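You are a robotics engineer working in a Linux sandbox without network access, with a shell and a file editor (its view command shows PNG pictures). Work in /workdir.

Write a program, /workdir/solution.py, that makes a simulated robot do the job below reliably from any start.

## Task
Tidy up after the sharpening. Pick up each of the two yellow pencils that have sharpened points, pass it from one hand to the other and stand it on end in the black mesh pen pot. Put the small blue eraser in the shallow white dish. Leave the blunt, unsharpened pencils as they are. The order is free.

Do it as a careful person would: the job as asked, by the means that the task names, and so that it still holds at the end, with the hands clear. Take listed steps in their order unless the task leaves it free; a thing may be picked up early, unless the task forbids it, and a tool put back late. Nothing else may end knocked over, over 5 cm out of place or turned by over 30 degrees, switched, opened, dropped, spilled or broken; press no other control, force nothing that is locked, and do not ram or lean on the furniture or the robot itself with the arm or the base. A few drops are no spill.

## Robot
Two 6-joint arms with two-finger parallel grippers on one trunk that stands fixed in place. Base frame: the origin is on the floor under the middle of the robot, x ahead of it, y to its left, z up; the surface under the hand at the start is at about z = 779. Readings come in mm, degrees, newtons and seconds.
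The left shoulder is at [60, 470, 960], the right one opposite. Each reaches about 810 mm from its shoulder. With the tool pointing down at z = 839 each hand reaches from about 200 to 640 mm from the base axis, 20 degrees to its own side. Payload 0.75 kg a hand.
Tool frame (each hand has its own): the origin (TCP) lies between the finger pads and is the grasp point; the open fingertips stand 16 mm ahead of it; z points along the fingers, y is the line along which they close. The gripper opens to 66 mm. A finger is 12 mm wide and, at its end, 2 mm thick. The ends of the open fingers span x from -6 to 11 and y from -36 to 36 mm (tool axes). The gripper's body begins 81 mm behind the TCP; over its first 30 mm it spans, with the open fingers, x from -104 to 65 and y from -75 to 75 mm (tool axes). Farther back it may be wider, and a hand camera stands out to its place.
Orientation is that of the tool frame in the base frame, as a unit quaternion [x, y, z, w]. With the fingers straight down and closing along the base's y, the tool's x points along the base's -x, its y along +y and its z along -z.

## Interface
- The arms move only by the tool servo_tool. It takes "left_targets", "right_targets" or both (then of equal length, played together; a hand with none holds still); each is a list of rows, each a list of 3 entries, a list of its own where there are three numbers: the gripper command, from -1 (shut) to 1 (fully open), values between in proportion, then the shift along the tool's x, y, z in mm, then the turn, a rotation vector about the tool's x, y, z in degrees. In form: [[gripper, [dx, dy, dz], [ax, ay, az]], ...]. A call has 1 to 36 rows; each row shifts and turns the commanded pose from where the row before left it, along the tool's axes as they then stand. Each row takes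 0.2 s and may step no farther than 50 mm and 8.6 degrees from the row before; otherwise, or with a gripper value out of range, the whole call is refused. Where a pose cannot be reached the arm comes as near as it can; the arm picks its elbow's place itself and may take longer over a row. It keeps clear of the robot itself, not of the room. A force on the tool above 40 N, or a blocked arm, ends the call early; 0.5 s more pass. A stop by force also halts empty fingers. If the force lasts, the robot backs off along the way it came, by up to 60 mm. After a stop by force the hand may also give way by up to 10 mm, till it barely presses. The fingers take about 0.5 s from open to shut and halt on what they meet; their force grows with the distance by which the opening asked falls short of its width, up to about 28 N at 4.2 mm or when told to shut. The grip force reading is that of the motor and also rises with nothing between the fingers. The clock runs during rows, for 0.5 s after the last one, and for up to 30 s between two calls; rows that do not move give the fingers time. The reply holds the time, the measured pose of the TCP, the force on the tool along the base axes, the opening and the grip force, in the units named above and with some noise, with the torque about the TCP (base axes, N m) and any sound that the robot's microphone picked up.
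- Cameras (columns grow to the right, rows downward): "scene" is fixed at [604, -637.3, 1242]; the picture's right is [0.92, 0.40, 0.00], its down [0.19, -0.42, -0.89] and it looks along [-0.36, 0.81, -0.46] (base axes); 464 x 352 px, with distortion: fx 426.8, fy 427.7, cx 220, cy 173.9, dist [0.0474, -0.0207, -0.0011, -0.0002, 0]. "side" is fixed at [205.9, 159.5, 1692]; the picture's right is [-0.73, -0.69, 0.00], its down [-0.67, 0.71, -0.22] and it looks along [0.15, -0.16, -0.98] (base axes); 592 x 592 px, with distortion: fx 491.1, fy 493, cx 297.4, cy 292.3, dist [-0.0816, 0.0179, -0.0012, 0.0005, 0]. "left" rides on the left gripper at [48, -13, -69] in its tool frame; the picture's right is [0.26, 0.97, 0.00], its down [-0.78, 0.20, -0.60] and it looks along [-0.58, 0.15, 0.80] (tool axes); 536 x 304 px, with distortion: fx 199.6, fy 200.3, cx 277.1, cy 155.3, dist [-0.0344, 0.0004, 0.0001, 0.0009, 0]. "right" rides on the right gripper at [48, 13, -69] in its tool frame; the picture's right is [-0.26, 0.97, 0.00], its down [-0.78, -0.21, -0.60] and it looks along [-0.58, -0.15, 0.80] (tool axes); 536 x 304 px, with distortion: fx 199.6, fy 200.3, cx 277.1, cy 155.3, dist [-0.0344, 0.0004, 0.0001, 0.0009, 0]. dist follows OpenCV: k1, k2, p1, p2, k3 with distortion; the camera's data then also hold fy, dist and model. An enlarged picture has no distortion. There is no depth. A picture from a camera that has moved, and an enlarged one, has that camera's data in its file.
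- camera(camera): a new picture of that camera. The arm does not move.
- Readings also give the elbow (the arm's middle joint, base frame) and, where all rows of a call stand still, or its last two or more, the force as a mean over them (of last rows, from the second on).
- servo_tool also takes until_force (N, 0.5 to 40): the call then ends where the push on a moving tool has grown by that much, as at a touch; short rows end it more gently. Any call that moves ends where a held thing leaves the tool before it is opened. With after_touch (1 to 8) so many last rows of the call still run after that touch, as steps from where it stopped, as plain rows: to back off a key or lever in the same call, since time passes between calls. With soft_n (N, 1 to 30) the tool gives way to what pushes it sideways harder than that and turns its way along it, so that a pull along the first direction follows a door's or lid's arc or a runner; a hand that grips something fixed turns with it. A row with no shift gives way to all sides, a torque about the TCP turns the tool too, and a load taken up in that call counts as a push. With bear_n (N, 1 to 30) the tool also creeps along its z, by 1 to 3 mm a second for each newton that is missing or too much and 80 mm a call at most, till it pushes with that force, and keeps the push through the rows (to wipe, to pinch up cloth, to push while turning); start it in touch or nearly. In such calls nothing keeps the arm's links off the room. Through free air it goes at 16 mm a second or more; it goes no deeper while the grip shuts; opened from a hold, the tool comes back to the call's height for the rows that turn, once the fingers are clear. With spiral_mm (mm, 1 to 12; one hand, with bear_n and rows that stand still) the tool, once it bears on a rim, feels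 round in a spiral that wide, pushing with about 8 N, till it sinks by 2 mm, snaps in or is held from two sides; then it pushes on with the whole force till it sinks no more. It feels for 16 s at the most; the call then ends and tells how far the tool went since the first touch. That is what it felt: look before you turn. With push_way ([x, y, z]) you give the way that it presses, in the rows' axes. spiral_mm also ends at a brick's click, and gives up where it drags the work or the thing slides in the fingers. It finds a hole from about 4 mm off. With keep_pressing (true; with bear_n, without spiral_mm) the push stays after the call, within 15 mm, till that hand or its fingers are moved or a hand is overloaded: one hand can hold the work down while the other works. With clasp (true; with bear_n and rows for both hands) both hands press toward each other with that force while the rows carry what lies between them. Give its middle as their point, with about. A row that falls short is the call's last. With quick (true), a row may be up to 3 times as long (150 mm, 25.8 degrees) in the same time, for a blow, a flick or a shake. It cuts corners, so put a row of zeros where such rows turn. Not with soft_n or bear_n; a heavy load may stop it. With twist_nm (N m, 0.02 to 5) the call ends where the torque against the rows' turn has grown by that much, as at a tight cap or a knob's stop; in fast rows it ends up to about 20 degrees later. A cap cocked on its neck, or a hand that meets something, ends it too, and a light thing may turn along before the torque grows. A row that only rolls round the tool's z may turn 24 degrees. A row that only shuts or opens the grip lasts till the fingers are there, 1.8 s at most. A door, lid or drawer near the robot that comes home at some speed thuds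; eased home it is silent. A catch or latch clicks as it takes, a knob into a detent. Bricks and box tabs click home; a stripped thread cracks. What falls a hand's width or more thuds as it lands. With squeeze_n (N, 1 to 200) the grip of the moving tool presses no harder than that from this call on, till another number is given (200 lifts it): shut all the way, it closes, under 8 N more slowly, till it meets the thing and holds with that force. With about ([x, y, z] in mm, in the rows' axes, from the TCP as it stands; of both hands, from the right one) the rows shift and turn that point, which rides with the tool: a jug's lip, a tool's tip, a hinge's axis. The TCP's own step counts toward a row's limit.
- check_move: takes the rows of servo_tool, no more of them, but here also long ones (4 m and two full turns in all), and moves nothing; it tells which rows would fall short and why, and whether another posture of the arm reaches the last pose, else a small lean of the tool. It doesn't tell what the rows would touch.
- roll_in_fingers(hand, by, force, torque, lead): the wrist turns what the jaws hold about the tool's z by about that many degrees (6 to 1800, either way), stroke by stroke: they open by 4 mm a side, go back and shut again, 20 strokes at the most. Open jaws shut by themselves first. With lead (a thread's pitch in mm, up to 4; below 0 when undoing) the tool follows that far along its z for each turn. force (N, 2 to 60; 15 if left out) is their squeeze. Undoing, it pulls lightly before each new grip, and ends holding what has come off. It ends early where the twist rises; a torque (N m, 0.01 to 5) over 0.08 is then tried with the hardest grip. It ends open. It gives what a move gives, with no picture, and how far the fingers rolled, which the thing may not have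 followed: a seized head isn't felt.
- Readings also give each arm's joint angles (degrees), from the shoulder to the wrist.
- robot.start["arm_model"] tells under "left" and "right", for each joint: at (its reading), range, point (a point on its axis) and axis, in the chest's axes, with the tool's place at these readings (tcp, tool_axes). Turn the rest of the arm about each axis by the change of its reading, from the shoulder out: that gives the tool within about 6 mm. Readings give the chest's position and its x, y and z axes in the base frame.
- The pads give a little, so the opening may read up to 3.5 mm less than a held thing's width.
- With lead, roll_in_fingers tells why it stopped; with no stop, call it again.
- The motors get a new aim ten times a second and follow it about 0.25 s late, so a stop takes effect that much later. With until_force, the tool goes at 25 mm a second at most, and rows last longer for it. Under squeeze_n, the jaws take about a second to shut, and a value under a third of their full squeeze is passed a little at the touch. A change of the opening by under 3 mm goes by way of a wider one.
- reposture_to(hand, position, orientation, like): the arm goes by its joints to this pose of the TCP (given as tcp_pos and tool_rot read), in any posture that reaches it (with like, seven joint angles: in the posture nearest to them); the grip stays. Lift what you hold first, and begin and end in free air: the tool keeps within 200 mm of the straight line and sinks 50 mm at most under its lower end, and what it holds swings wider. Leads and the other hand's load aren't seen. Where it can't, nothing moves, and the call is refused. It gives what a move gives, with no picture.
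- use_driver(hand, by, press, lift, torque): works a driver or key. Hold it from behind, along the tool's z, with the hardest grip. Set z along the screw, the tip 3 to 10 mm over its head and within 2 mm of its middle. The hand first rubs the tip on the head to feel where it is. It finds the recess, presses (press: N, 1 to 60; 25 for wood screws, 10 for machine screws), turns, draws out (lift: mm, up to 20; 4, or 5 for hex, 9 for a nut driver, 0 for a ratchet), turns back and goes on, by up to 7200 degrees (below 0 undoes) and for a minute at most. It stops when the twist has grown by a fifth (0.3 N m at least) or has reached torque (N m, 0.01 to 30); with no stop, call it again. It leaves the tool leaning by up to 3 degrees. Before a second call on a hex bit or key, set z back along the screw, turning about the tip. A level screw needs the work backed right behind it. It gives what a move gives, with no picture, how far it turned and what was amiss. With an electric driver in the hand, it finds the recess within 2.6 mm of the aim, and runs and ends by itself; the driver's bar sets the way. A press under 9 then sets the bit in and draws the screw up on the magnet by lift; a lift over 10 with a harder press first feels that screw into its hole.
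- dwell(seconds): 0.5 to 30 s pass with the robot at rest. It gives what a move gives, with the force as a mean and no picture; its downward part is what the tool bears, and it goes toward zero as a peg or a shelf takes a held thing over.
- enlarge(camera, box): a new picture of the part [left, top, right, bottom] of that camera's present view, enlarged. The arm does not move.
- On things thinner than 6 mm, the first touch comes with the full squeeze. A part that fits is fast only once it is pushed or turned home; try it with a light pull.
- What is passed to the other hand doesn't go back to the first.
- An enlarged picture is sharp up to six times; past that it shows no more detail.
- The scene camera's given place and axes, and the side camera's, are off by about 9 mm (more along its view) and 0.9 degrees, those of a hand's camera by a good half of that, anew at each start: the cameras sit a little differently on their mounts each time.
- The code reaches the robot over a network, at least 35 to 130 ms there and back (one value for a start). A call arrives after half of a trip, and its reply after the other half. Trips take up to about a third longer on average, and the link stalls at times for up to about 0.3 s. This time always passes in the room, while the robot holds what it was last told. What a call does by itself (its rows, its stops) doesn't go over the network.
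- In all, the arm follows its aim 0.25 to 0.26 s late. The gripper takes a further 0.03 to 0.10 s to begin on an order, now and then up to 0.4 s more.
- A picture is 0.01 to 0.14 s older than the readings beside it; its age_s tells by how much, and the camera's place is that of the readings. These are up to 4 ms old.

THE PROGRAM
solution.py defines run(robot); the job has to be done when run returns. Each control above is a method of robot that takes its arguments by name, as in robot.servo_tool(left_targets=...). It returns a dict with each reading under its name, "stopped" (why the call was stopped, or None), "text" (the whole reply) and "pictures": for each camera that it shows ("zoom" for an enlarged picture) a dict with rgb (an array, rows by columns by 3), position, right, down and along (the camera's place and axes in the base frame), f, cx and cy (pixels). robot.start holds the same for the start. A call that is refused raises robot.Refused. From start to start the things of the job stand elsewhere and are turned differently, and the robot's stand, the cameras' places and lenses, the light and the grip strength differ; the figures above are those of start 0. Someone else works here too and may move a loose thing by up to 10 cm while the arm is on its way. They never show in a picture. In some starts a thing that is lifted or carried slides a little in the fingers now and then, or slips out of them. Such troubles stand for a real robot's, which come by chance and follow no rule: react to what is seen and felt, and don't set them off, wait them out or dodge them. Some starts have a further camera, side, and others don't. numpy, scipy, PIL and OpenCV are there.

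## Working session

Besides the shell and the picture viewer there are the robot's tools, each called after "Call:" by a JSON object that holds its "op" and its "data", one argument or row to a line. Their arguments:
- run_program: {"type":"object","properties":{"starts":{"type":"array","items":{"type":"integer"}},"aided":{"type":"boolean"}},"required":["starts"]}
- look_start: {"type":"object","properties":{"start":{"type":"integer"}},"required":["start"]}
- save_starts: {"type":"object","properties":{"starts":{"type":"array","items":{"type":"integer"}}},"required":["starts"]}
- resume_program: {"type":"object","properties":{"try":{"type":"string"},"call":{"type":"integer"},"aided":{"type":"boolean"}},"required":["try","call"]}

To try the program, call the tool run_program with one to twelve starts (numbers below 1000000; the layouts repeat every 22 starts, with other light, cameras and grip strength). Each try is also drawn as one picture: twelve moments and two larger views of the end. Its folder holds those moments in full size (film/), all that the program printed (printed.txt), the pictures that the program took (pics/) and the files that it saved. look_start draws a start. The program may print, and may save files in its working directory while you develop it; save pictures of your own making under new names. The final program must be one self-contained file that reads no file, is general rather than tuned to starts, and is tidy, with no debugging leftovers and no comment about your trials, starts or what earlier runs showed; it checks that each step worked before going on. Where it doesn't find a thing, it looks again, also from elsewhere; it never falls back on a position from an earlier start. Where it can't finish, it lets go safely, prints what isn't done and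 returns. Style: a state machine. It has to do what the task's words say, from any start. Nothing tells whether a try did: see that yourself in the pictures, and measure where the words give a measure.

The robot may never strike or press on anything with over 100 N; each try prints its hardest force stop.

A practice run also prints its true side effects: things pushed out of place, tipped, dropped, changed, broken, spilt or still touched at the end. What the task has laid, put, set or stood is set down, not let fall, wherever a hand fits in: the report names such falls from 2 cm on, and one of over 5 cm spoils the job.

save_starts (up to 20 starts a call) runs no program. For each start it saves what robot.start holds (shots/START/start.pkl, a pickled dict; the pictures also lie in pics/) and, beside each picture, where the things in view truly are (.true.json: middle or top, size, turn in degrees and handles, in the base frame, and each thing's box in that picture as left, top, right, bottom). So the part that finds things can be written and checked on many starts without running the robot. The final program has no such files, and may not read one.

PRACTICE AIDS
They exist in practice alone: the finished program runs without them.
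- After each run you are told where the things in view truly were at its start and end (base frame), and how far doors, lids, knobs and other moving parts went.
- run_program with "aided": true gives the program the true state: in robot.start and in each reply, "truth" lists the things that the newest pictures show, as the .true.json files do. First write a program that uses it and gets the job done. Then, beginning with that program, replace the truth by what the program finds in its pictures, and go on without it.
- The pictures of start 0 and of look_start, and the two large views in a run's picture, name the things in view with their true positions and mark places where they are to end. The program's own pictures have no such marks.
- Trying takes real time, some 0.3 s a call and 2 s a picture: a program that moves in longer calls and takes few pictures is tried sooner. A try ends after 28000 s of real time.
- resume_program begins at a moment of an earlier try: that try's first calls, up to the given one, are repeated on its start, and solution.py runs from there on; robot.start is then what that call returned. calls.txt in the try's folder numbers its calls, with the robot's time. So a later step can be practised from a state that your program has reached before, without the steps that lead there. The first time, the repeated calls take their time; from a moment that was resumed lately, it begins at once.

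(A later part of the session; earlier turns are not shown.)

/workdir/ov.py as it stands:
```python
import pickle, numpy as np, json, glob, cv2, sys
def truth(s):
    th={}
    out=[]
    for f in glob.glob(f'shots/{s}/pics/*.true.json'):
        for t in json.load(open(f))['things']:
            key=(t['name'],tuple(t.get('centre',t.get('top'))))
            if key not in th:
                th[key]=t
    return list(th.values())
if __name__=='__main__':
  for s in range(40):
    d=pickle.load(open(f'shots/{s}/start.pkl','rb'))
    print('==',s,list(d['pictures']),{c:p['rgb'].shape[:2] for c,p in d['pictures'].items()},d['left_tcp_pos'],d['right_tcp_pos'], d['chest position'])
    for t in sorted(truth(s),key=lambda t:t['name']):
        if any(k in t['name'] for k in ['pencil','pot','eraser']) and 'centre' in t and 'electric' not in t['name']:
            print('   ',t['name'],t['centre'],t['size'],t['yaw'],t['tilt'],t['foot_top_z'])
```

View /workdir/v/m_scene.png

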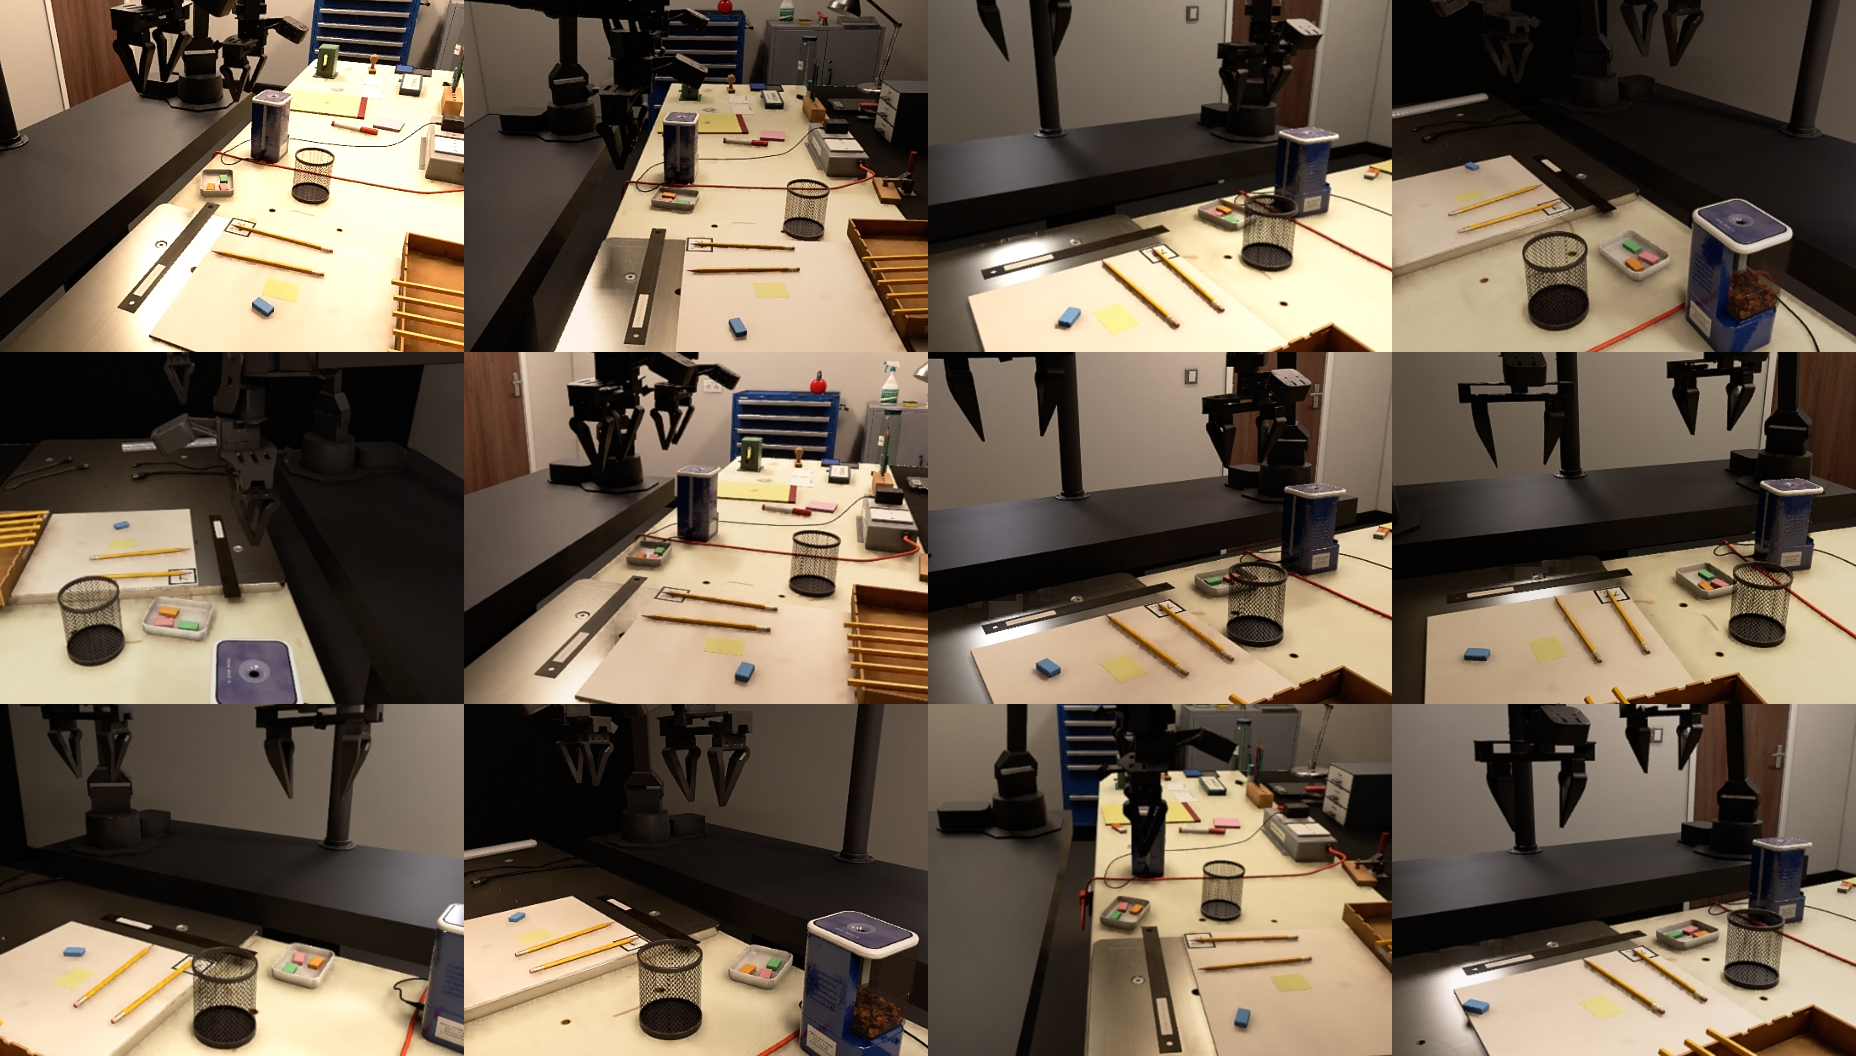

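View /workdir/v/m_side.png

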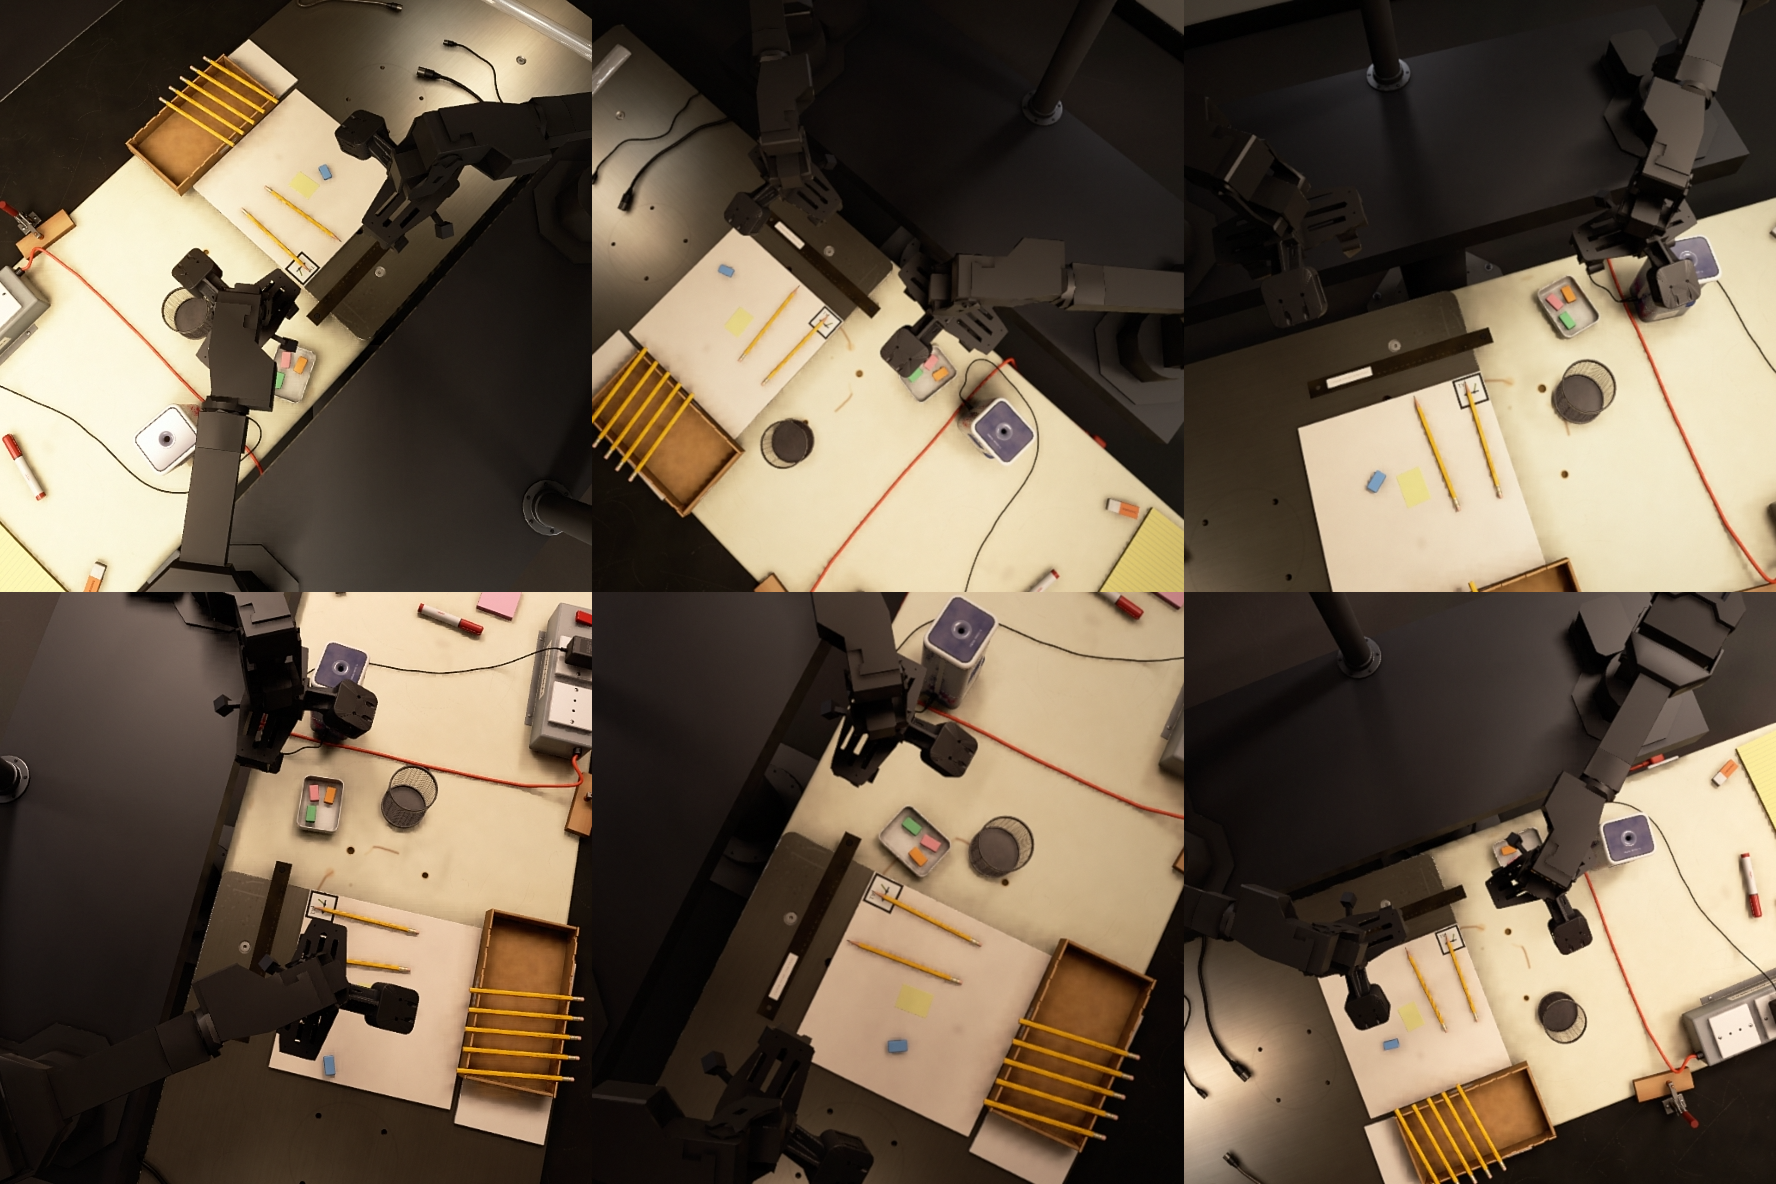

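View /workdir/v/m_right.png

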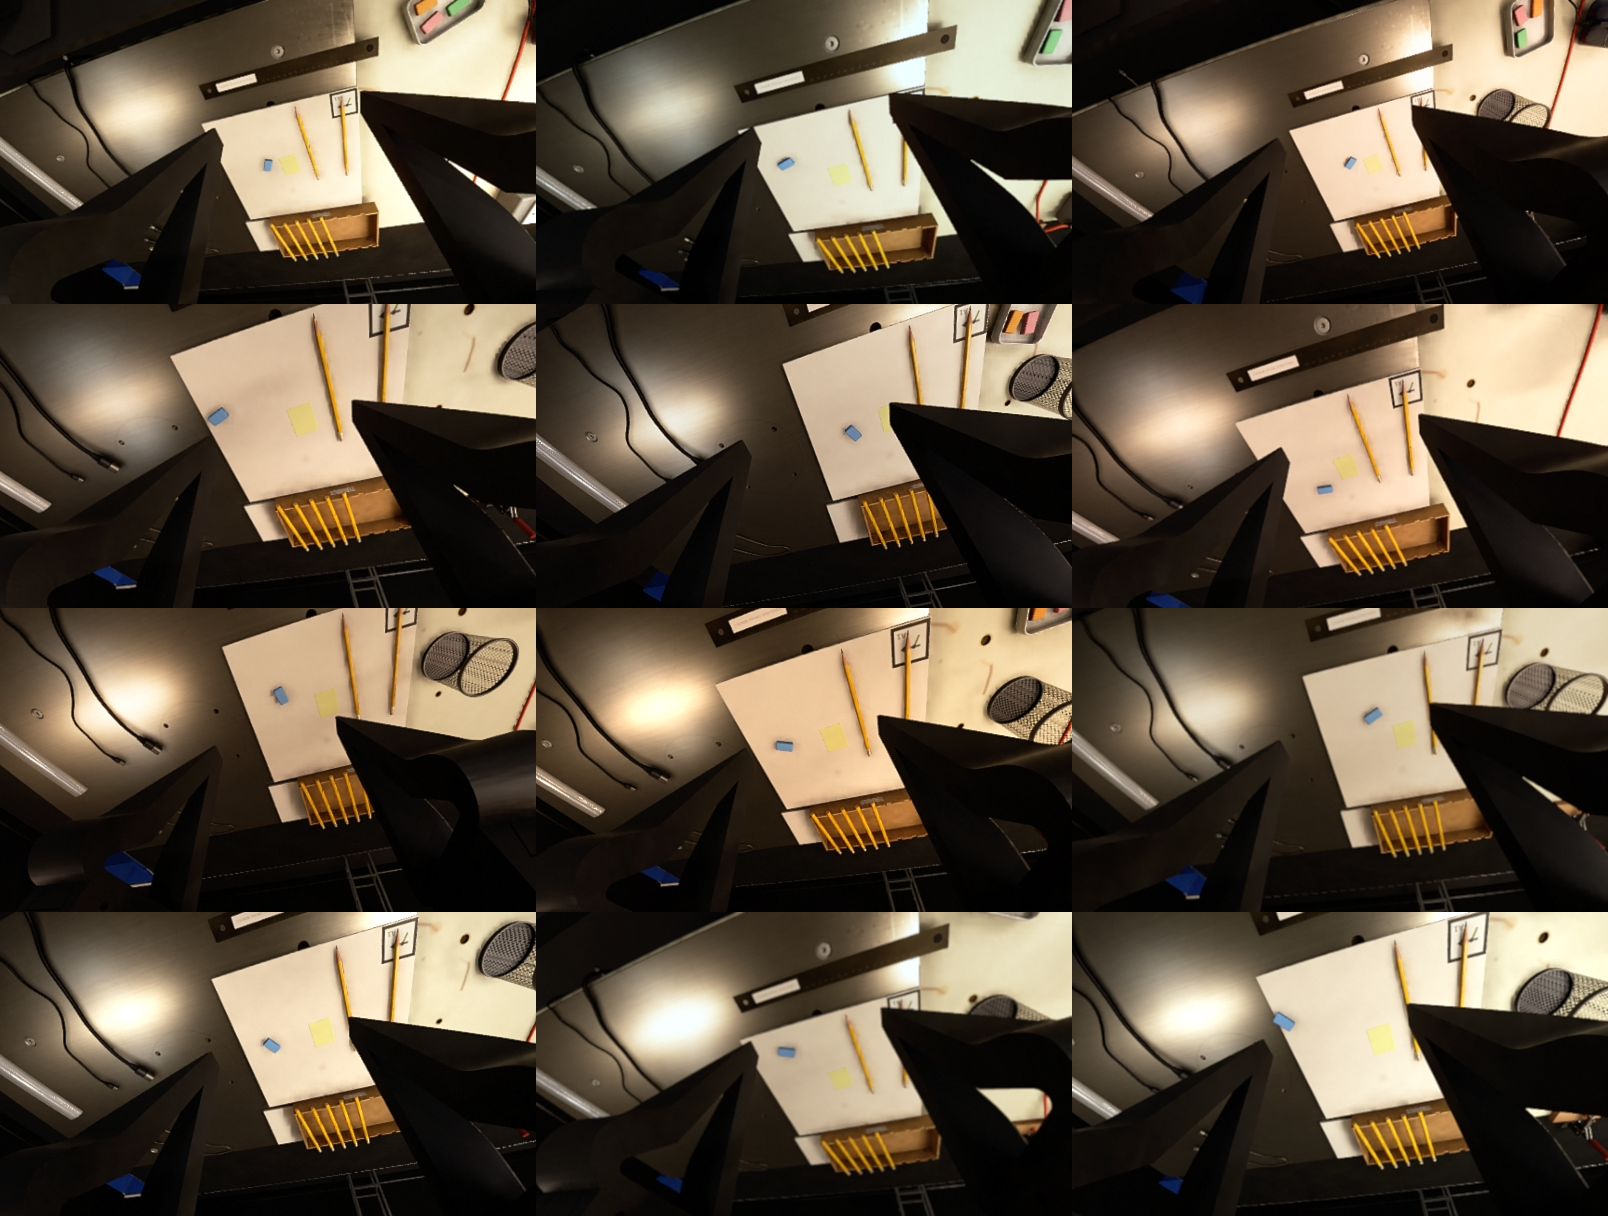

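View /workdir/v/m_left.png

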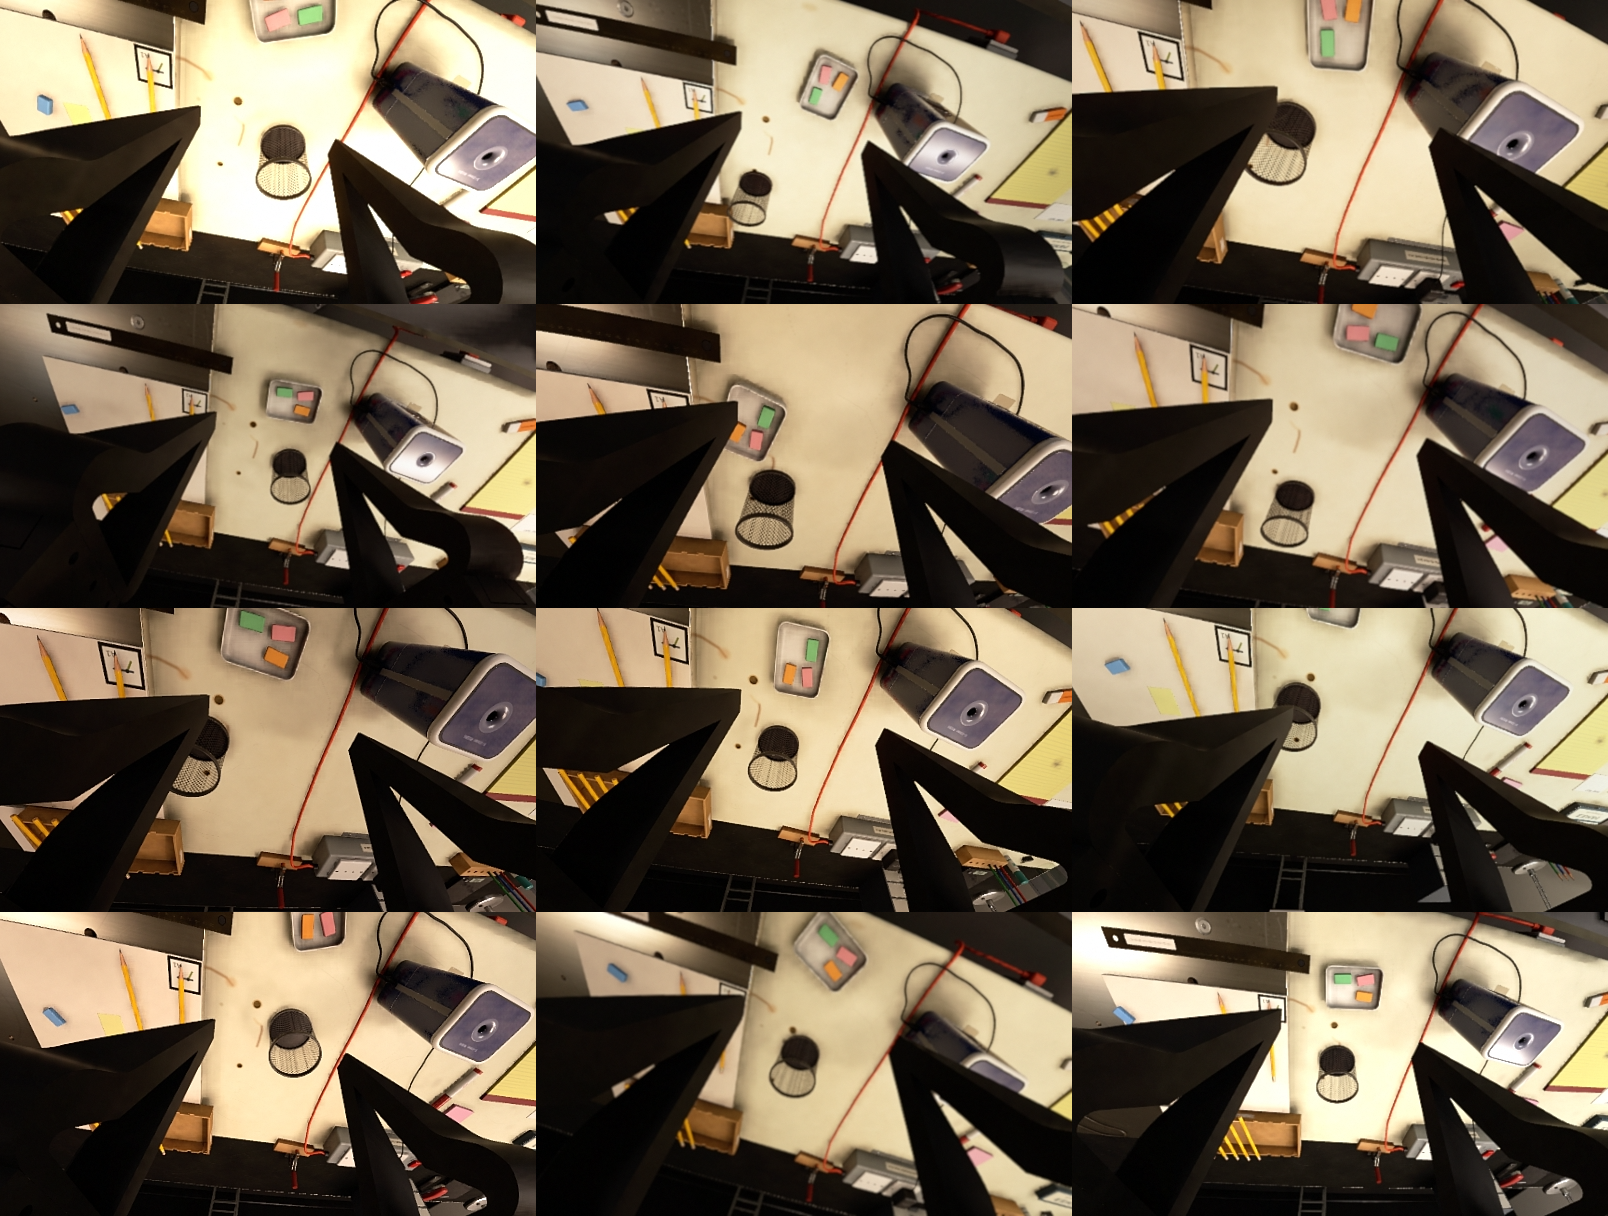

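```bash
cd /workdir; cat > solution.py <<'E'
import numpy as np, time, os, pickle
from scipy.spatial.transform import Rotation as Ro
def run(robot):
    print(os.getcwd(), os.listdir('.'), os.path.exists('/workdir/ov.py'))
    def show(tag,r,h='right'):
        print(tag,r['time'],r[h+'_tcp_pos'],np.round((Ro.from_quat(r[h+'_tool_rot'])*Ro.from_quat([0,1,0,0]).inv()).as_rotvec(degrees=True),2),r[h+'_wrist_force'],r[h+'_finger_gap'],r[h+'_finger_force'],r['stopped'],list(r.get('pictures',{})))
    show('start',robot.start)
    print(robot.start.keys())
    t=time.time()
    r=robot.servo_tool(right_targets=[[1,[0,0,0],[0,0,0]]]); show('zero',r); print(r['text']); print(r.keys()); print(time.time()-t)
    for k in range(2):
        r=robot.servo_tool(right_targets=[[1,[0,0,0],[0,0,0]]]); show('zero',r)
    r=robot.servo_tool(right_targets=[[1,[-30,-15,20],[0,0,0]]]*5); show('move -150,-75,100',r)
    for k in range(2):
        r=robot.servo_tool(right_targets=[[1,[0,0,0],[0,0,0]]]); show('zero',r)
    r=robot.dwell(seconds=1); show('dwell',r); print(r['text'])
    for d in ([0,0,2],[0,0,2],[0,0,2],[0,0,-2],[0,0,-2],[0,0,-2],[0,0,-2],[0,0,-2],[2,0,0],[2,0,0],[2,0,0],[-2,0,0],[-2,0,0],[-2,0,0],[0,2,0],[0,2,0],[0,2,0],[0,-2,0],[0,-2,0],[0,-2,0]):
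        r=robot.servo_tool(right_targets=[[1,d,[0,0,0]]]); show(str(d),r)
    t=time.time()
    r=robot.camera(camera='right'); show('cam',r); print(time.time()-t); print(r['text'])
    r=robot.enlarge(camera='right',box=[200,60,400,200]); show('enl',r); print({k:(v.shape if k=='rgb' else v) for k,v in r['pictures']['zoom'].items()})
    r=robot.servo_tool(right_targets=[[0,[0,0,0],[0,0,0]]]*3); show('half',r)
    r=robot.camera(camera='right')
    r=robot.servo_tool(right_targets=[[-1,[0,0,0],[0,0,0]]]*3); show('shut',r)
    r=robot.camera(camera='right')
    r=robot.check_move(right_targets=[[1,[-400,0,0],[0,0,0]]]); print(r)
    r=robot.servo_tool(right_targets=[[0,[0,0,25],[0,0,0]]]*5); show('down',r)
    for k in range(3):
        r=robot.servo_tool(right_targets=[[0,[0,0,3],[0,0,0]]]*10,until_force=4); show('touch',r)
        if r['stopped']: print(r['text']); break
    r=robot.camera(camera='right')
    r=robot.enlarge(camera='scene',box=[150,180,350,330])
    for k in range(6):
        r=robot.servo_tool(right_targets=[[0,[0,0,2],[0,0,0]]]); show('press',r)
    for k in range(10):
        r=robot.servo_tool(right_targets=[[0,[0,0,-2],[0,0,0]]]); show('up',r)
E
```

```text
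(no output)
```

Call:
{"op": "run_program", "data": {
  "starts": [0],
  "aided": true
}}

```text
start 0: the program crashed; ended at 22 s after 28 calls; force stops 0; side effects: none; picture: runs/003_start0/film.png
truly, at the start (base frame, mm): sharpened pencil middle [460.0, -30.0, 789.0], turned 180.0 degrees; pen pot top [468.0, 184.0, 764.0], turned 6.0 degrees; sharpened pencil middle [459.0, -105.0, 789.0], turned -174.0 degrees; small block eraser middle [487.0, -200.0, 789.0], turned -22.0 degrees; eraser dish middle [266.0, 133.0, 770.0], turned 114.0 degrees; small block eraser middle [287.0, 121.0, 768.0], turned 126.0 degrees; small block eraser middle [271.0, 157.0, 768.0], turned 117.0 degrees; small block eraser middle [261.0, 109.0, 768.0], turned 108.0 degrees; pen pot middle [468.0, 184.0, 809.0], turned 6.0 degrees; electric pencil sharpener middle [323.0, 341.0, 840.0], turned -96.0 degrees; small barrel plug middle [314.0, 287.0, 781.0], turned -6.0 degrees; shavings bin middle [310.0, 353.0, 859.0], turned -96.0 degrees; steel ruler middle [303.0, -121.0, 780.0], turned -90.0 degrees; extension cord middle [384.0, 331.0, 710.0]; sticky note middle [500.0, -152.0, 785.0], turned -84.0 degrees; sharpener lead middle [398.0, 422.0, 771.0]
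truly, at the end (base frame, mm): sharpened pencil middle [460.0, -30.0, 789.0], turned 180.0 degrees; pen pot top [468.0, 184.0, 764.0], turned 6.0 degrees; sharpened pencil middle [459.0, -105.0, 789.0], turned -174.0 degrees; small block eraser middle [487.0, -200.0, 789.0], turned -22.0 degrees; eraser dish middle [266.0, 133.0, 770.0], turned 114.0 degrees; sticky note middle [500.0, -152.0, 785.0], turned -84.0 degrees; square work board middle [511.0, -151.0, 782.0], turned -89.0 degrees; small block eraser middle [287.0, 121.0, 768.0], turned 126.0 degrees; small block eraser middle [271.0, 157.0, 768.0], turned 117.0 degrees; small block eraser middle [261.0, 109.0, 768.0], turned 108.0 degrees; steel ruler middle [303.0, -121.0, 780.0], turned -90.0 degrees; pen pot middle [468.0, 184.0, 809.0], turned 6.0 degrees; electric pencil sharpener middle [323.0, 341.0, 840.0], turned -96.0 degrees; small barrel plug middle [314.0, 287.0, 781.0], turned -6.0 degrees; shavings bin middle [310.0, 353.0, 859.0], turned -96.0 degrees; extension cord middle [384.0, 331.0, 710.0]
0.11 -0.11  0.11] [-1.1, 0.8, 4.4] 65.9 0.1 None []
[0, 0, 2] 9.3 [420.8, -176.8, 977.7] [ 0.23 -0.23  0.11] [3.3, 3.2, 6.7] 65.9 0.0 None []
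[0, 0, -2] 10.0 [420.8, -176.9, 977.2] [ 0.23 -0.23  0.11] [-0.1, 1.3, 3.8] 65.9 0.0 None []
[0, 0, -2] 10.8 [420.2, -177.7, 976.9] [0.   0.   0.11] [-11.2, -7.5, -2.4] 65.9 0.1 None []
[0, 0, -2] 11.5 [419.8, -178.7, 977.2] [-0.23  0.34  0.11] [-14.7, -9.5, -6.2] 65.9 0.1 None []
[0, 0, -2] 12.3 [420.1, -178.6, 978.7] [-0.23  0.34  0.11] [-15.2, -12.5, -7.7] 65.9 0.0 None []
[0, 0, -2] 13.0 [419.9, -178.8, 979.2] [-0.23  0.46  0.11] [-12.0, -9.7, -6.4] 65.9 0.0 None []
[2, 0, 0] 13.8 [419.9, -178.9, 979.3] [-0.23  0.46  0.11] [-1.9, -1.7, 0.8] 65.9 0.0 None []
[2, 0, 0] 14.5 [419.5, -178.8, 979.0] [-0.23  0.46  0.  ] [10.0, 7.5, 5.2] 65.9 0.0 None []
[2, 0, 0] 15.3 [417.7, -178.2, 977.7] [-0.46  0.57  0.  ] [10.4, 7.8, 4.9] 65.9 0.0 None []
[-2, 0, 0] 16.0 [417.6, -178.3, 977.6] [-0.46  0.57  0.  ] [-0.7, -0.2, -0.6] 65.9 0.0 None []
[-2, 0, 0] 16.8 [417.6, -178.3, 977.6] [-0.46  0.57  0.  ] [-6.2, -3.6, -3.2] 65.9 0.1 None []
[-2, 0, 0] 17.5 [419.1, -178.1, 979.3] [-0.34  0.46  0.11] [-14.8, -11.2, -6.3] 65.9 0.0 None []
[0, 2, 0] 18.3 [420.3, -177.2, 982.0] [-0.11  0.23  0.11] [-15.3, -13.2, -7.4] 65.9 0.1 None []
[0, 2, 0] 19.0 [421.0, -176.4, 981.5] [-0.11  0.23  0.  ] [-15.6, -14.5, -6.8] 65.9 0.1 None []
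[0, 2, 0] 19.8 [421.0, -174.9, 981.3] [-0.11  0.23  0.  ] [-15.5, -13.8, -5.9] 65.9 0.1 None []
[0, -2, 0] 20.5 [420.6, -174.6, 981.5] [-0.23  0.34  0.  ] [-11.9, -8.9, -4.6] 65.9 0.1 None []
[0, -2, 0] 21.3 [420.6, -174.6, 981.5] [-0.23  0.34  0.11] [-1.2, -0.6, 1.4] 65.9 0.1 None []
[0, -2, 0] 22.1 [421.2, -176.2, 980.5] [-0.34  0.34  0.11] [8.0, 8.2, 5.1] 65.9 0.1 None []
Traceback (most recent call last):
  File "solution.py", line 20, in run
    r=robot.camera(camera='right'); show('cam',r); print(time.time()-t); print(r['text'])
                                    ~~~~^^^^^^^^^
  File "solution.py", line 6, in show
    print(tag,r['time'],r[h+'_tcp_pos'],np.round((Ro.from_quat(r[h+'_tool_rot'])*Ro.from_quat([0,1,0,0]).inv()).as_rotvec(degrees=True),2),r[h+'_wrist_force'],r[h+'_finger_gap'],r[h+'_finger_force'],r['stopped'],list(r.get('pictures',{})))
              ~^^^^^^^^
KeyError: 'time'
```

```bash
cd /workdir; cat > dev.py <<'E'
"""development helpers (not used by the final program)"""
import pickle, json, glob, itertools, numpy as np, cv2
from scipy.spatial.transform import Rotation as Ro
from scipy.optimize import least_squares
def Kd(p):
    K=np.array([[p['f'],0,p['cx']],[0,p.get('fy',p['f']),p['cy']],[0,0,1.]])
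    return K,np.array(p.get('dist',[0]*5),float)
def camR(p):
    R=np.array([p['right'],p['down'],p['along']],float).T
    u,_,v=np.linalg.svd(R); return u@v
def proj(p,X,R=None,t=None):
    R=camR(p) if R is None else R; t=np.array(p['position']) if t is None else t
    Xc=(np.atleast_2d(X)-t)@R
    K,d=Kd(p); x=Xc[:,0]/Xc[:,2]; y=Xc[:,1]/Xc[:,2]; r2=x*x+y*y
    s=1+d[0]*r2+d[1]*r2*r2
    xd=x*s+2*d[2]*x*y+d[3]*(r2+2*x*x); yd=y*s+d[2]*(r2+2*y*y)+2*d[3]*x*y
    return np.c_[K[0,0]*xd+K[0,2],K[1,1]*yd+K[1,2]]
def corners(t):
    c=np.array(t['centre']);s=np.array(t['size'])/2
    R=Ro.from_euler('z',t['yaw'],degrees=True).as_matrix()
    return np.array([c+R@(s*np.array(k)) for k in itertools.product((-1,1),repeat=3)])
def mont(ims,cols,scale=1):
    h=max(i.shape[0] for i in ims); w=max(i.shape[1] for i in ims)
    rows=(len(ims)+cols-1)//cols
    M=np.zeros((rows*h,cols*w,3),np.uint8)
    for k,i in enumerate(ims):
        if i.ndim==2: i=np.dstack([i]*3)
        M[(k//cols)*h:(k//cols)*h+i.shape[0],(k%cols)*w:(k%cols)*w+i.shape[1]]=i
    if scale!=1: M=cv2.resize(M,None,fx=scale,fy=scale,interpolation=cv2.INTER_AREA if scale<1 else cv2.INTER_CUBIC)
    return M
def start(s): return pickle.load(open(f'/workdir/shots/{s}/start.pkl','rb'))
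def things(s,cam): return json.load(open(f'/workdir/shots/{s}/pics/000_{cam}.true.json'))['things']
E
python3 - <<'E'
from dev import *
for s in (0,1,7):
  d=start(s)
  for cam in ('right','left'):
    p=d['pictures'][cam]
    print(s,cam)
    for t in things(s,cam):
        if 'box' in t and 'size' in t and t['tilt'] in(0,180):
            uv=proj(p,corners(t)); print('  ',t['name'],t['box'],np.round(np.r_[uv.min(0),uv.max(0)]-t['box'],1))
E
```

```text
0 right
   sharpened pencil [340, 96, 349, 176] [-11.5  -5.3  -7.4  -4.8]
   sharpened pencil [295, 107, 320, 181] [-11.9  -5.4  -6.4  -5. ]
   small block eraser [263, 159, 272, 171] [-5.8 -3.8 -6.1 -2.3]
   eraser dish [401, -18, 489, 48] [-15.9 -36.2 -15.5  -3.4]
   small block eraser [419, 10, 444, 35] [-13.5  -5.2 -12.6  -4.9]
   small block eraser [445, -9, 472, 18] [-14.6  -4.7 -14.6  -5.9]
   small block eraser [413, -8, 438, 16] [-13.7  -4.2 -13.   -3.9]
   electric pencil sharpener [526, -9, 564, 49] [-14.1 -11.9 137.9  13.2]
   steel ruler [198, 36, 380, 100] [ -9.5  -2.2 -13.2  -0.4]
   sticky note [278, 153, 301, 175] [-6.6 -2.8 -6.4 -3.8]
0 left
   sharpened pencil [146, 53, 157, 112] [-9.  -0.   1.5 56.3]
   sharpened pencil [77, 32, 114, 120] [-11.    4.6   6.7  40.3]
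   small block eraser [37, 94, 53, 116] [-7.2  6.2 -5.3  7.3]
   eraser dish [245, -20, 338, 44] [ -9.3 -34.   -6.4  -0.9]
   small block eraser [264, 8, 291, 32] [-5.8 -4.7 -4.7 -2.6]
   small block eraser [297, 4, 323, 26] [-6.3 -5.1 -5.1 -4.3]
   small block eraser [261, -18, 287, 1] [-7.3 -5.  -5.8 -3. ]
   pen pot [256, 124, 312, 200] [-2.4 -3.6  6.9  2. ]
   electric pencil sharpener [371, 61, 552, 194] [ -5.2 -10.2  11.3  -7.5]
   shavings bin [454, 75, 471, 89] [-52.4 -17.6  86.9  77.1]
   steel ruler [70, -19, 208, 30] [-144.1  -43.5   -8.5   -4.5]
   sticky note [62, 102, 93, 125] [-5.8  6.4  0.2 14.4]
1 right
   sharpened pencil [366, 138, 372, 187] [ -5.5 -40.7  -4.4   1.7]
   sharpened pencil [313, 108, 338, 192] [-8.3  1.8 -3.5  2. ]
   small block eraser [241, 157, 258, 171] [-5.1  1.9 -3.3  3.7]
   eraser dish [485, -13, 565, 70] [-9.9 -6.9 15.8 -2.3]
   steel ruler [197, 23, 423, 104] [-6.7  4.9 -9.5  2.8]
   small block eraser [515, -10, 545, 24] [ -8.    3.9 -10.9  -0.1]
   small block eraser [534, -9, 562, 22] [-8.9  3.3 -4.1  0.5]
   small block eraser [501, 27, 529, 56] [ -9.5   2.5 -10.   -0.9]
   sticky note [291, 164, 316, 186] [-4.2  1.4 -3.3  2.4]
   square work board [202, 85, 390, 231] [-6.   1.6 -6.8  3.3]
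1 left
   sharpened pencil [156, 88, 164, 119] [-3.6 -6.9  2.5 52.1]
   sharpened pencil [104, 76, 125, 128] [-7.4 -7.5  9.9 36.5]
   small block eraser [30, 99, 53, 111] [-8.9 -6.5 -5.9 -5.5]
   eraser dish [263, 54, 323, 121] [-0.5 -8.7  6.9 -0.2]
   steel ruler [-8, -10, 202, 73] [-15.   -2.6  -0.6 -12. ]
   small block eraser [283, 65, 296, 85] [ 1.4 -5.3  3.5 -3.1]
   small block eraser [296, 71, 313, 92] [ 1.8 -3.9  4.  -2.5]
   small block eraser [272, 86, 286, 106] [ 1.7 -4.3  3.4 -3.4]
   electric pencil sharpener [339, 83, 454, 184] [-1.4 -5.8 13.8  2.2]
   shavings bin [383, 94, 450, 137] [-20.2  -8.4  15.3  33.6]
   sticky note [89, 127, 109, 134] [-5.4 -4.5  3.7 13.3]
   square work board [-10, 40, 186, 204] [-12.1  -0.6  -3.2  -1.2]
   pen pot [191, 171, 237, 227] [-10.5  -7.1   5.1   3.7]
7 right
   sharpened pencil [367, 21, 376, 112] [ 2.9  5.4  3.  36.8]
   sharpened pencil [305, 40, 336, 149] [0.7 3.6 3.2 6.6]
   small block eraser [240, 133, 257, 144] [1.2 3.  2.3 4.9]
   eraser dish [477, -14, 555, 32] [ -1.3 -63.2  12.6   5.3]
   steel ruler [168, -19, 349, 40] [  5.  -47.9  83.8   1.9]
   sticky note [283, 115, 313, 144] [2.4 4.2 1.8 5.5]
   small block eraser [516, -10, 537, 6] [-0.9 -7.9 -1.2  7.6]
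   square work board [178, 8, 397, 201] [ 2.9  4.8 -0.1  7.3]
   small block eraser [490, -13, 516, 14] [-0.6  4.8 -0.7  7.2]
   pen pot [450, 66, 565, 137] [-5.3 -2.   6.9 22.4]
7 left
   sharpened pencil [125, 18, 138, 79] [10.4 17.4 17.3 67.2]
   sharpened pencil [56, -4, 92, 80] [16.5 24.6 28.5 58.4]
   small block eraser [-8, 59, 10, 79] [17.3 19.2 24.1 19.2]
   eraser dish [237, 13, 295, 91] [6.2 9.7 4.4 7.8]
   steel ruler [155, -19, 183, -7] [-208.1  -50.9    7.3   17. ]
   sticky note [42, 70, 68, 79] [19.9 18.4 27.3 39.4]
   electric pencil sharpener [344, 33, 491, 144] [ 0.7  0.5 13.6  4.3]
   small block eraser [269, 30, 283, 54] [4.5 9.5 3.6 8.6]
   small block eraser [266, 59, 276, 80] [4.8 7.5 6.2 7.1]
   square work board [-10, -18, 159, 165] [-44.3   8.4  15.7  19.3]
   small block eraser [246, 55, 260, 77] [6.2 8.6 6.2 8.8]
   pen pot [212, 117, 263, 183] [ 0.8  1.6 13.5 10.9]
```

```bash
cd /workdir; cat > exp.py <<'E'
import numpy as np, pickle, time
from scipy.spatial.transform import Rotation as Ro
class Logger:
    def __init__(s,robot):
        s._r=robot; s.start=robot.start; s.Refused=robot.Refused; s.log=[('start',{},robot.start)]
    def __getattr__(s,name):
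        f=getattr(s._r,name)
        def g(**kw):
            r=f(**kw); s.log.append((name,kw,r)); return r
        return g
    def note(s,**kw): s.log.append(('note',kw,{}))
    def save(s): pickle.dump(s.log,open('log.pkl','wb'))
DOWN=np.diag([-1.,1,-1])
def ori(yaw=0,tilt=0,roll=0):
    return Ro.from_euler('z',yaw,degrees=True).as_matrix()@Ro.from_euler('y',-tilt,degrees=True).as_matrix()@DOWN@Ro.from_euler('z',roll,degrees=True).as_matrix()
class Arm:
    def __init__(s,robot,h):
        s.robot=robot; s.h=h; s.read(robot.start); s.cp,s.cR=s.p.copy(),s.R.copy(); s.g=1
    def read(s,r):
        h=s.h; s.p=np.array(r[h+'_tcp_pos']); s.R=Ro.from_quat(r[h+'_tool_rot']).as_matrix(); s.gap=r[h+'_finger_gap']; s.f=np.array(r[h+'_wrist_force']); s.last=r
    def rows(s,p,R,step=30,turn=7):
        rv=Ro.from_matrix(s.cR.T@R).as_rotvec()
        n=int(max(1,np.ceil(np.linalg.norm(p-s.cp)/step),np.ceil(np.degrees(np.linalg.norm(rv))/turn)))
        out=[]; d=(p-s.cp)/n
        for k in range(n):
            out.append([s.g,(s.cR.T@d).tolist(),np.degrees(rv/n).tolist()]); s.cR=s.cR@Ro.from_rotvec(rv/n).as_matrix()
        s.cp=np.array(p,float); return out
    def send(s,rows,**kw):
        for i in range(0,len(rows),36):
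            r=s.robot.servo_tool(**{s.h+'_targets':rows[i:i+36]},**kw); s.read(r)
            if r['stopped']: print('STOP',r['stopped']); break
        return r
    def go(s,p,R=None,step=30,turn=7,dither=None,**kw):
        p=np.array(p,float); R=s.cR.copy() if R is None else R
        rows=s.rows(p,R,step,turn)
        if dither is not None:
            for d in dither: rows+=s.rows(p+d,R,50,8)
            rows+=s.rows(p,R)
        return s.send(rows,**kw)
    def grip(s,g,**kw):
        s.g=g; return s.send([[g,[0,0,0],[0,0,0]]],**kw)
    def show(s,tag):
        print(tag,s.last['time'],s.p,'err',np.round(s.p-s.cp,1),np.round(Ro.from_matrix(s.R@s.cR.T).as_rotvec(degrees=True),2),'F',s.f,'gap',s.gap,s.last[s.h+'_finger_force'])
E
cat > solution.py <<'E'
import sys; sys.path.insert(0,'/workdir')
from exp import *
def run(robot):
    robot=Logger(robot)
    try: main(robot)
    finally: robot.save()
def main(robot):
    R=Arm(robot,'right'); L=Arm(robot,'left')
    t=time.time()
    L.go([300,250,1050],ori(-30)); L.show('L')
    for p,o in (([430,-130,980],ori()),([430,-130,900],ori()),([430,-130,850],ori()),([430,-200,850],ori(30)),([480,-150,900],ori(-40)),([380,-100,900],ori(60))):
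        R.go(p,o); R.show('R'); robot.camera(camera='right')
    print(time.time()-t)
    R.go([430,-200,860],ori()); R.show('R');robot.camera(camera='right')
    R.grip(0); R.show('half');robot.camera(camera='right')
    R.grip(-1); R.show('shut');robot.camera(camera='right')
    r=robot.enlarge(camera='right',box=[220,80,340,180]); print({k:(v.shape if k=='rgb' else v) for k,v in r['pictures']['zoom'].items()})
    r=robot.enlarge(camera='right',box=[100,0,436,304]); print({k:(v.shape if k=='rgb' else v) for k,v in r['pictures']['zoom'].items()})
    R.grip(0)
    print(robot.check_move(right_targets=[[1,[-400,0,0],[0,0,0]]]))
    R.go([410,-230,830],ori()); R.show('pre')
    for k in range(22):
        R.go(R.cp+[0,0,-2]); R.show('dn')
    robot.camera(camera='right')
    robot.enlarge(camera='scene',box=[120,150,320,330])
    for k in range(10):
        R.go(R.cp+[0,0,2]); R.show('up')
    R.go([410,-230,830],ori()); R.show('pre')
    r=R.go([410,-230,780],step=2,until_force=4); R.show('touch'); print(r['text'])
    r=R.send([[0,[0,0,0],[0,0,0]]]*3); R.show('zero')
    R.send([[0,[0,0,-10],[0,0,0]]]*3); R.show('up30')
    print(time.time()-t)
E
```

```text
(no output)
```

Call:
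{"op": "run_program", "data": {
  "starts": [0],
  "aided": true
}}

```text
start 0: the program ran to its end; ended at 49 s after 62 calls; force stops 0; side effects: none; picture: runs/004_start0/film.png
truly, at the start (base frame, mm): sharpened pencil middle [460.0, -30.0, 789.0], turned 180.0 degrees; pen pot top [468.0, 184.0, 764.0], turned 6.0 degrees; sharpened pencil middle [459.0, -105.0, 789.0], turned -174.0 degrees; small block eraser middle [487.0, -200.0, 789.0], turned -22.0 degrees; eraser dish middle [266.0, 133.0, 770.0], turned 114.0 degrees; small block eraser middle [287.0, 121.0, 768.0], turned 126.0 degrees; small block eraser middle [271.0, 157.0, 768.0], turned 117.0 degrees; small block eraser middle [261.0, 109.0, 768.0], turned 108.0 degrees; pen pot middle [468.0, 184.0, 809.0], turned 6.0 degrees; electric pencil sharpener middle [323.0, 341.0, 840.0], turned -96.0 degrees; small barrel plug middle [314.0, 287.0, 781.0], turned -6.0 degrees; shavings bin middle [310.0, 353.0, 859.0], turned -96.0 degrees; steel ruler middle [303.0, -121.0, 780.0], turned -90.0 degrees; extension cord middle [384.0, 331.0, 710.0]; sticky note middle [500.0, -152.0, 785.0], turned -84.0 degrees; sharpener lead middle [398.0, 422.0, 771.0]
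truly, at the end (base frame, mm): sharpened pencil middle [460.0, -30.0, 789.0], turned -180.0 degrees; pen pot top [468.0, 184.0, 764.0], turned 6.0 degrees; sharpened pencil middle [459.0, -105.0, 789.0], turned -174.0 degrees; small block eraser middle [487.0, -200.0, 789.0], turned -22.0 degrees; eraser dish middle [266.0, 133.0, 770.0], turned 114.0 degrees; sticky note middle [500.0, -152.0, 785.0], turned -84.0 degrees; square work board middle [512.0, -151.0, 782.0], turned -89.0 degrees; steel ruler middle [303.0, -121.0, 780.0], turned -90.0 degrees; shavings bin middle [310.0, 353.0, 859.0], turned -96.0 degrees; electric pencil sharpener middle [323.0, 341.0, 840.0], turned -96.0 degrees; small barrel plug middle [314.0, 287.0, 781.0], turned -6.0 degrees; small block eraser middle [271.0, 157.0, 768.0], turned 117.0 degrees; thick cable connector middle [484.0, -524.0, 788.0], turned 27.0 degrees; small block eraser middle [287.0, 121.0, 768.0], turned 126.0 degrees; pen pot middle [468.0, 184.0, 809.0], turned 6.0 degrees; small block eraser middle [261.0, 109.0, 768.0], turned 108.0 degrees
-0.69  0.11] F [-2.4 -0.1 20.2] gap 33.4 2.2
up 38.5 [ 412.6 -226.2  800.5] err [ 2.6  3.8 10.5] [ 0.92 -0.69  0.11] F [-3.3  0.1 16.1] gap 33.4 2.1
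up 39.3 [ 412.6 -226.2  800.5] err [2.6 3.8 8.5] [ 0.92 -0.69 -0.  ] F [-3.6 -0.1 12.8] gap 33.7 1.2
up 40.0 [ 412.5 -226.3  800.6] err [2.5 3.7 6.6] [ 0.92 -0.69 -0.  ] F [-2.9 -0.7  8.8] gap 32.9 0.7
up 40.8 [ 412.5 -226.4  800.7] err [2.5 3.6 4.7] [ 0.8  -0.69  0.11] F [-1.7 -1.5  6.8] gap 33.4 0.4
up 41.5 [ 412.3 -226.5  800.8] err [2.3 3.5 2.8] [ 0.8  -0.57  0.46] F [-0.4 -0.8  1.6] gap 32.6 0.0
up 42.3 [ 410.9 -227.2  801. ] err [0.9 2.8 1. ] [ 0.57 -0.34  0.34] F [1.2 0.9 0.1] gap 32.9 0.1
up 43.0 [ 410.3 -227.8  801. ] err [ 0.3  2.2 -1. ] [ 0.46 -0.11  0.34] F [ 3.7  4.  -1.1] gap 32.9 0.1
up 43.8 [ 409.2 -228.9  801. ] err [-0.8  1.1 -3. ] [0.23 0.34 0.46] F [-0.9  1.1 -2.9] gap 32.9 0.1
up 44.5 [ 408.8 -229.1  801.1] err [-1.2  0.9 -4.9] [0.11 0.34 0.46] F [ 1.8  0.6 -3.6] gap 32.9 0.1
pre 45.3 [ 405.3 -231.1  815.9] err [ -4.7  -1.1 -14.1] [-0.69  1.49  0.46] F [-1.6 -2.1 -9.8] gap 32.9 0.1
STOP stopped in row 3 (right hand): the force on the tool changed by as much as was asked; the commanded pose now lies on the row's line, as far along as the tool got
touch 46.4 [ 405.3 -231.4  816.4] err [-4.7 -1.4 36.4] [-0.8   1.6   0.46] F [-3.4 -3.1 -1. ] gap 32.9 0.1
time: 46.4
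left_tcp_pos: [300.0, 250.3, 1049.0]
left_tool_rot: [0.258, 0.966, 0.0, -0.002]
left_wrist_force: [4.9, -3.7, 4.9]
left_ft_torque: [0.2, 0.27, -0.02]
left_finger_gap: 66.1
left_finger_force: 0.0
left_joint angles: [42.5, -6.2, 0.0, 99.3, 0.0, 87.2, 12.6]
left_elbow: [80.6, 452.8, 1264.4]
right_tcp_pos: [405.3, -231.4, 816.4]
right_tool_rot: [-0.004, 1.0, -0.007, -0.014]
right_wrist_force: [-3.4, -3.1, -1.0]
right_ft_torque: [0.27, -0.25, 0.03]
right_finger_gap: 32.9
right_finger_force: 0.1
right_joint angles: [34.5, 27.0, 0.0, 100.9, 0.3, 53.9, 33.9]
right_elbow: [214.6, -360.9, 1201.9]
right joints allow a turn about the tool's z of: [140.0, -210.0]
chest position: [0.1, -0.1, 960.1]
chest axes: [[1.0, 0.0, 0.0], [0.0, 1.0, 0.0], [0.0, 0.0, 1.0]]
stopped in row 3 (right hand): the force on the tool changed by as much as was asked; the commanded pose now lies on the row's line, as far along as the tool got
zero 47.6 [ 405.4 -231.4  816.4] err [-4.6 -1.4 36.4] [-0.8   1.49  0.46] F [-4.3 -3.2 -1.2] gap 32.9 0.0
up30 48.7 [ 401.2 -233.9  833.8] err [-8.8 -3.9 53.8] [-1.72  2.98  0.46] F [-2.1 -1.  -9.1] gap 32.9 0.0
82.91834354400635
```

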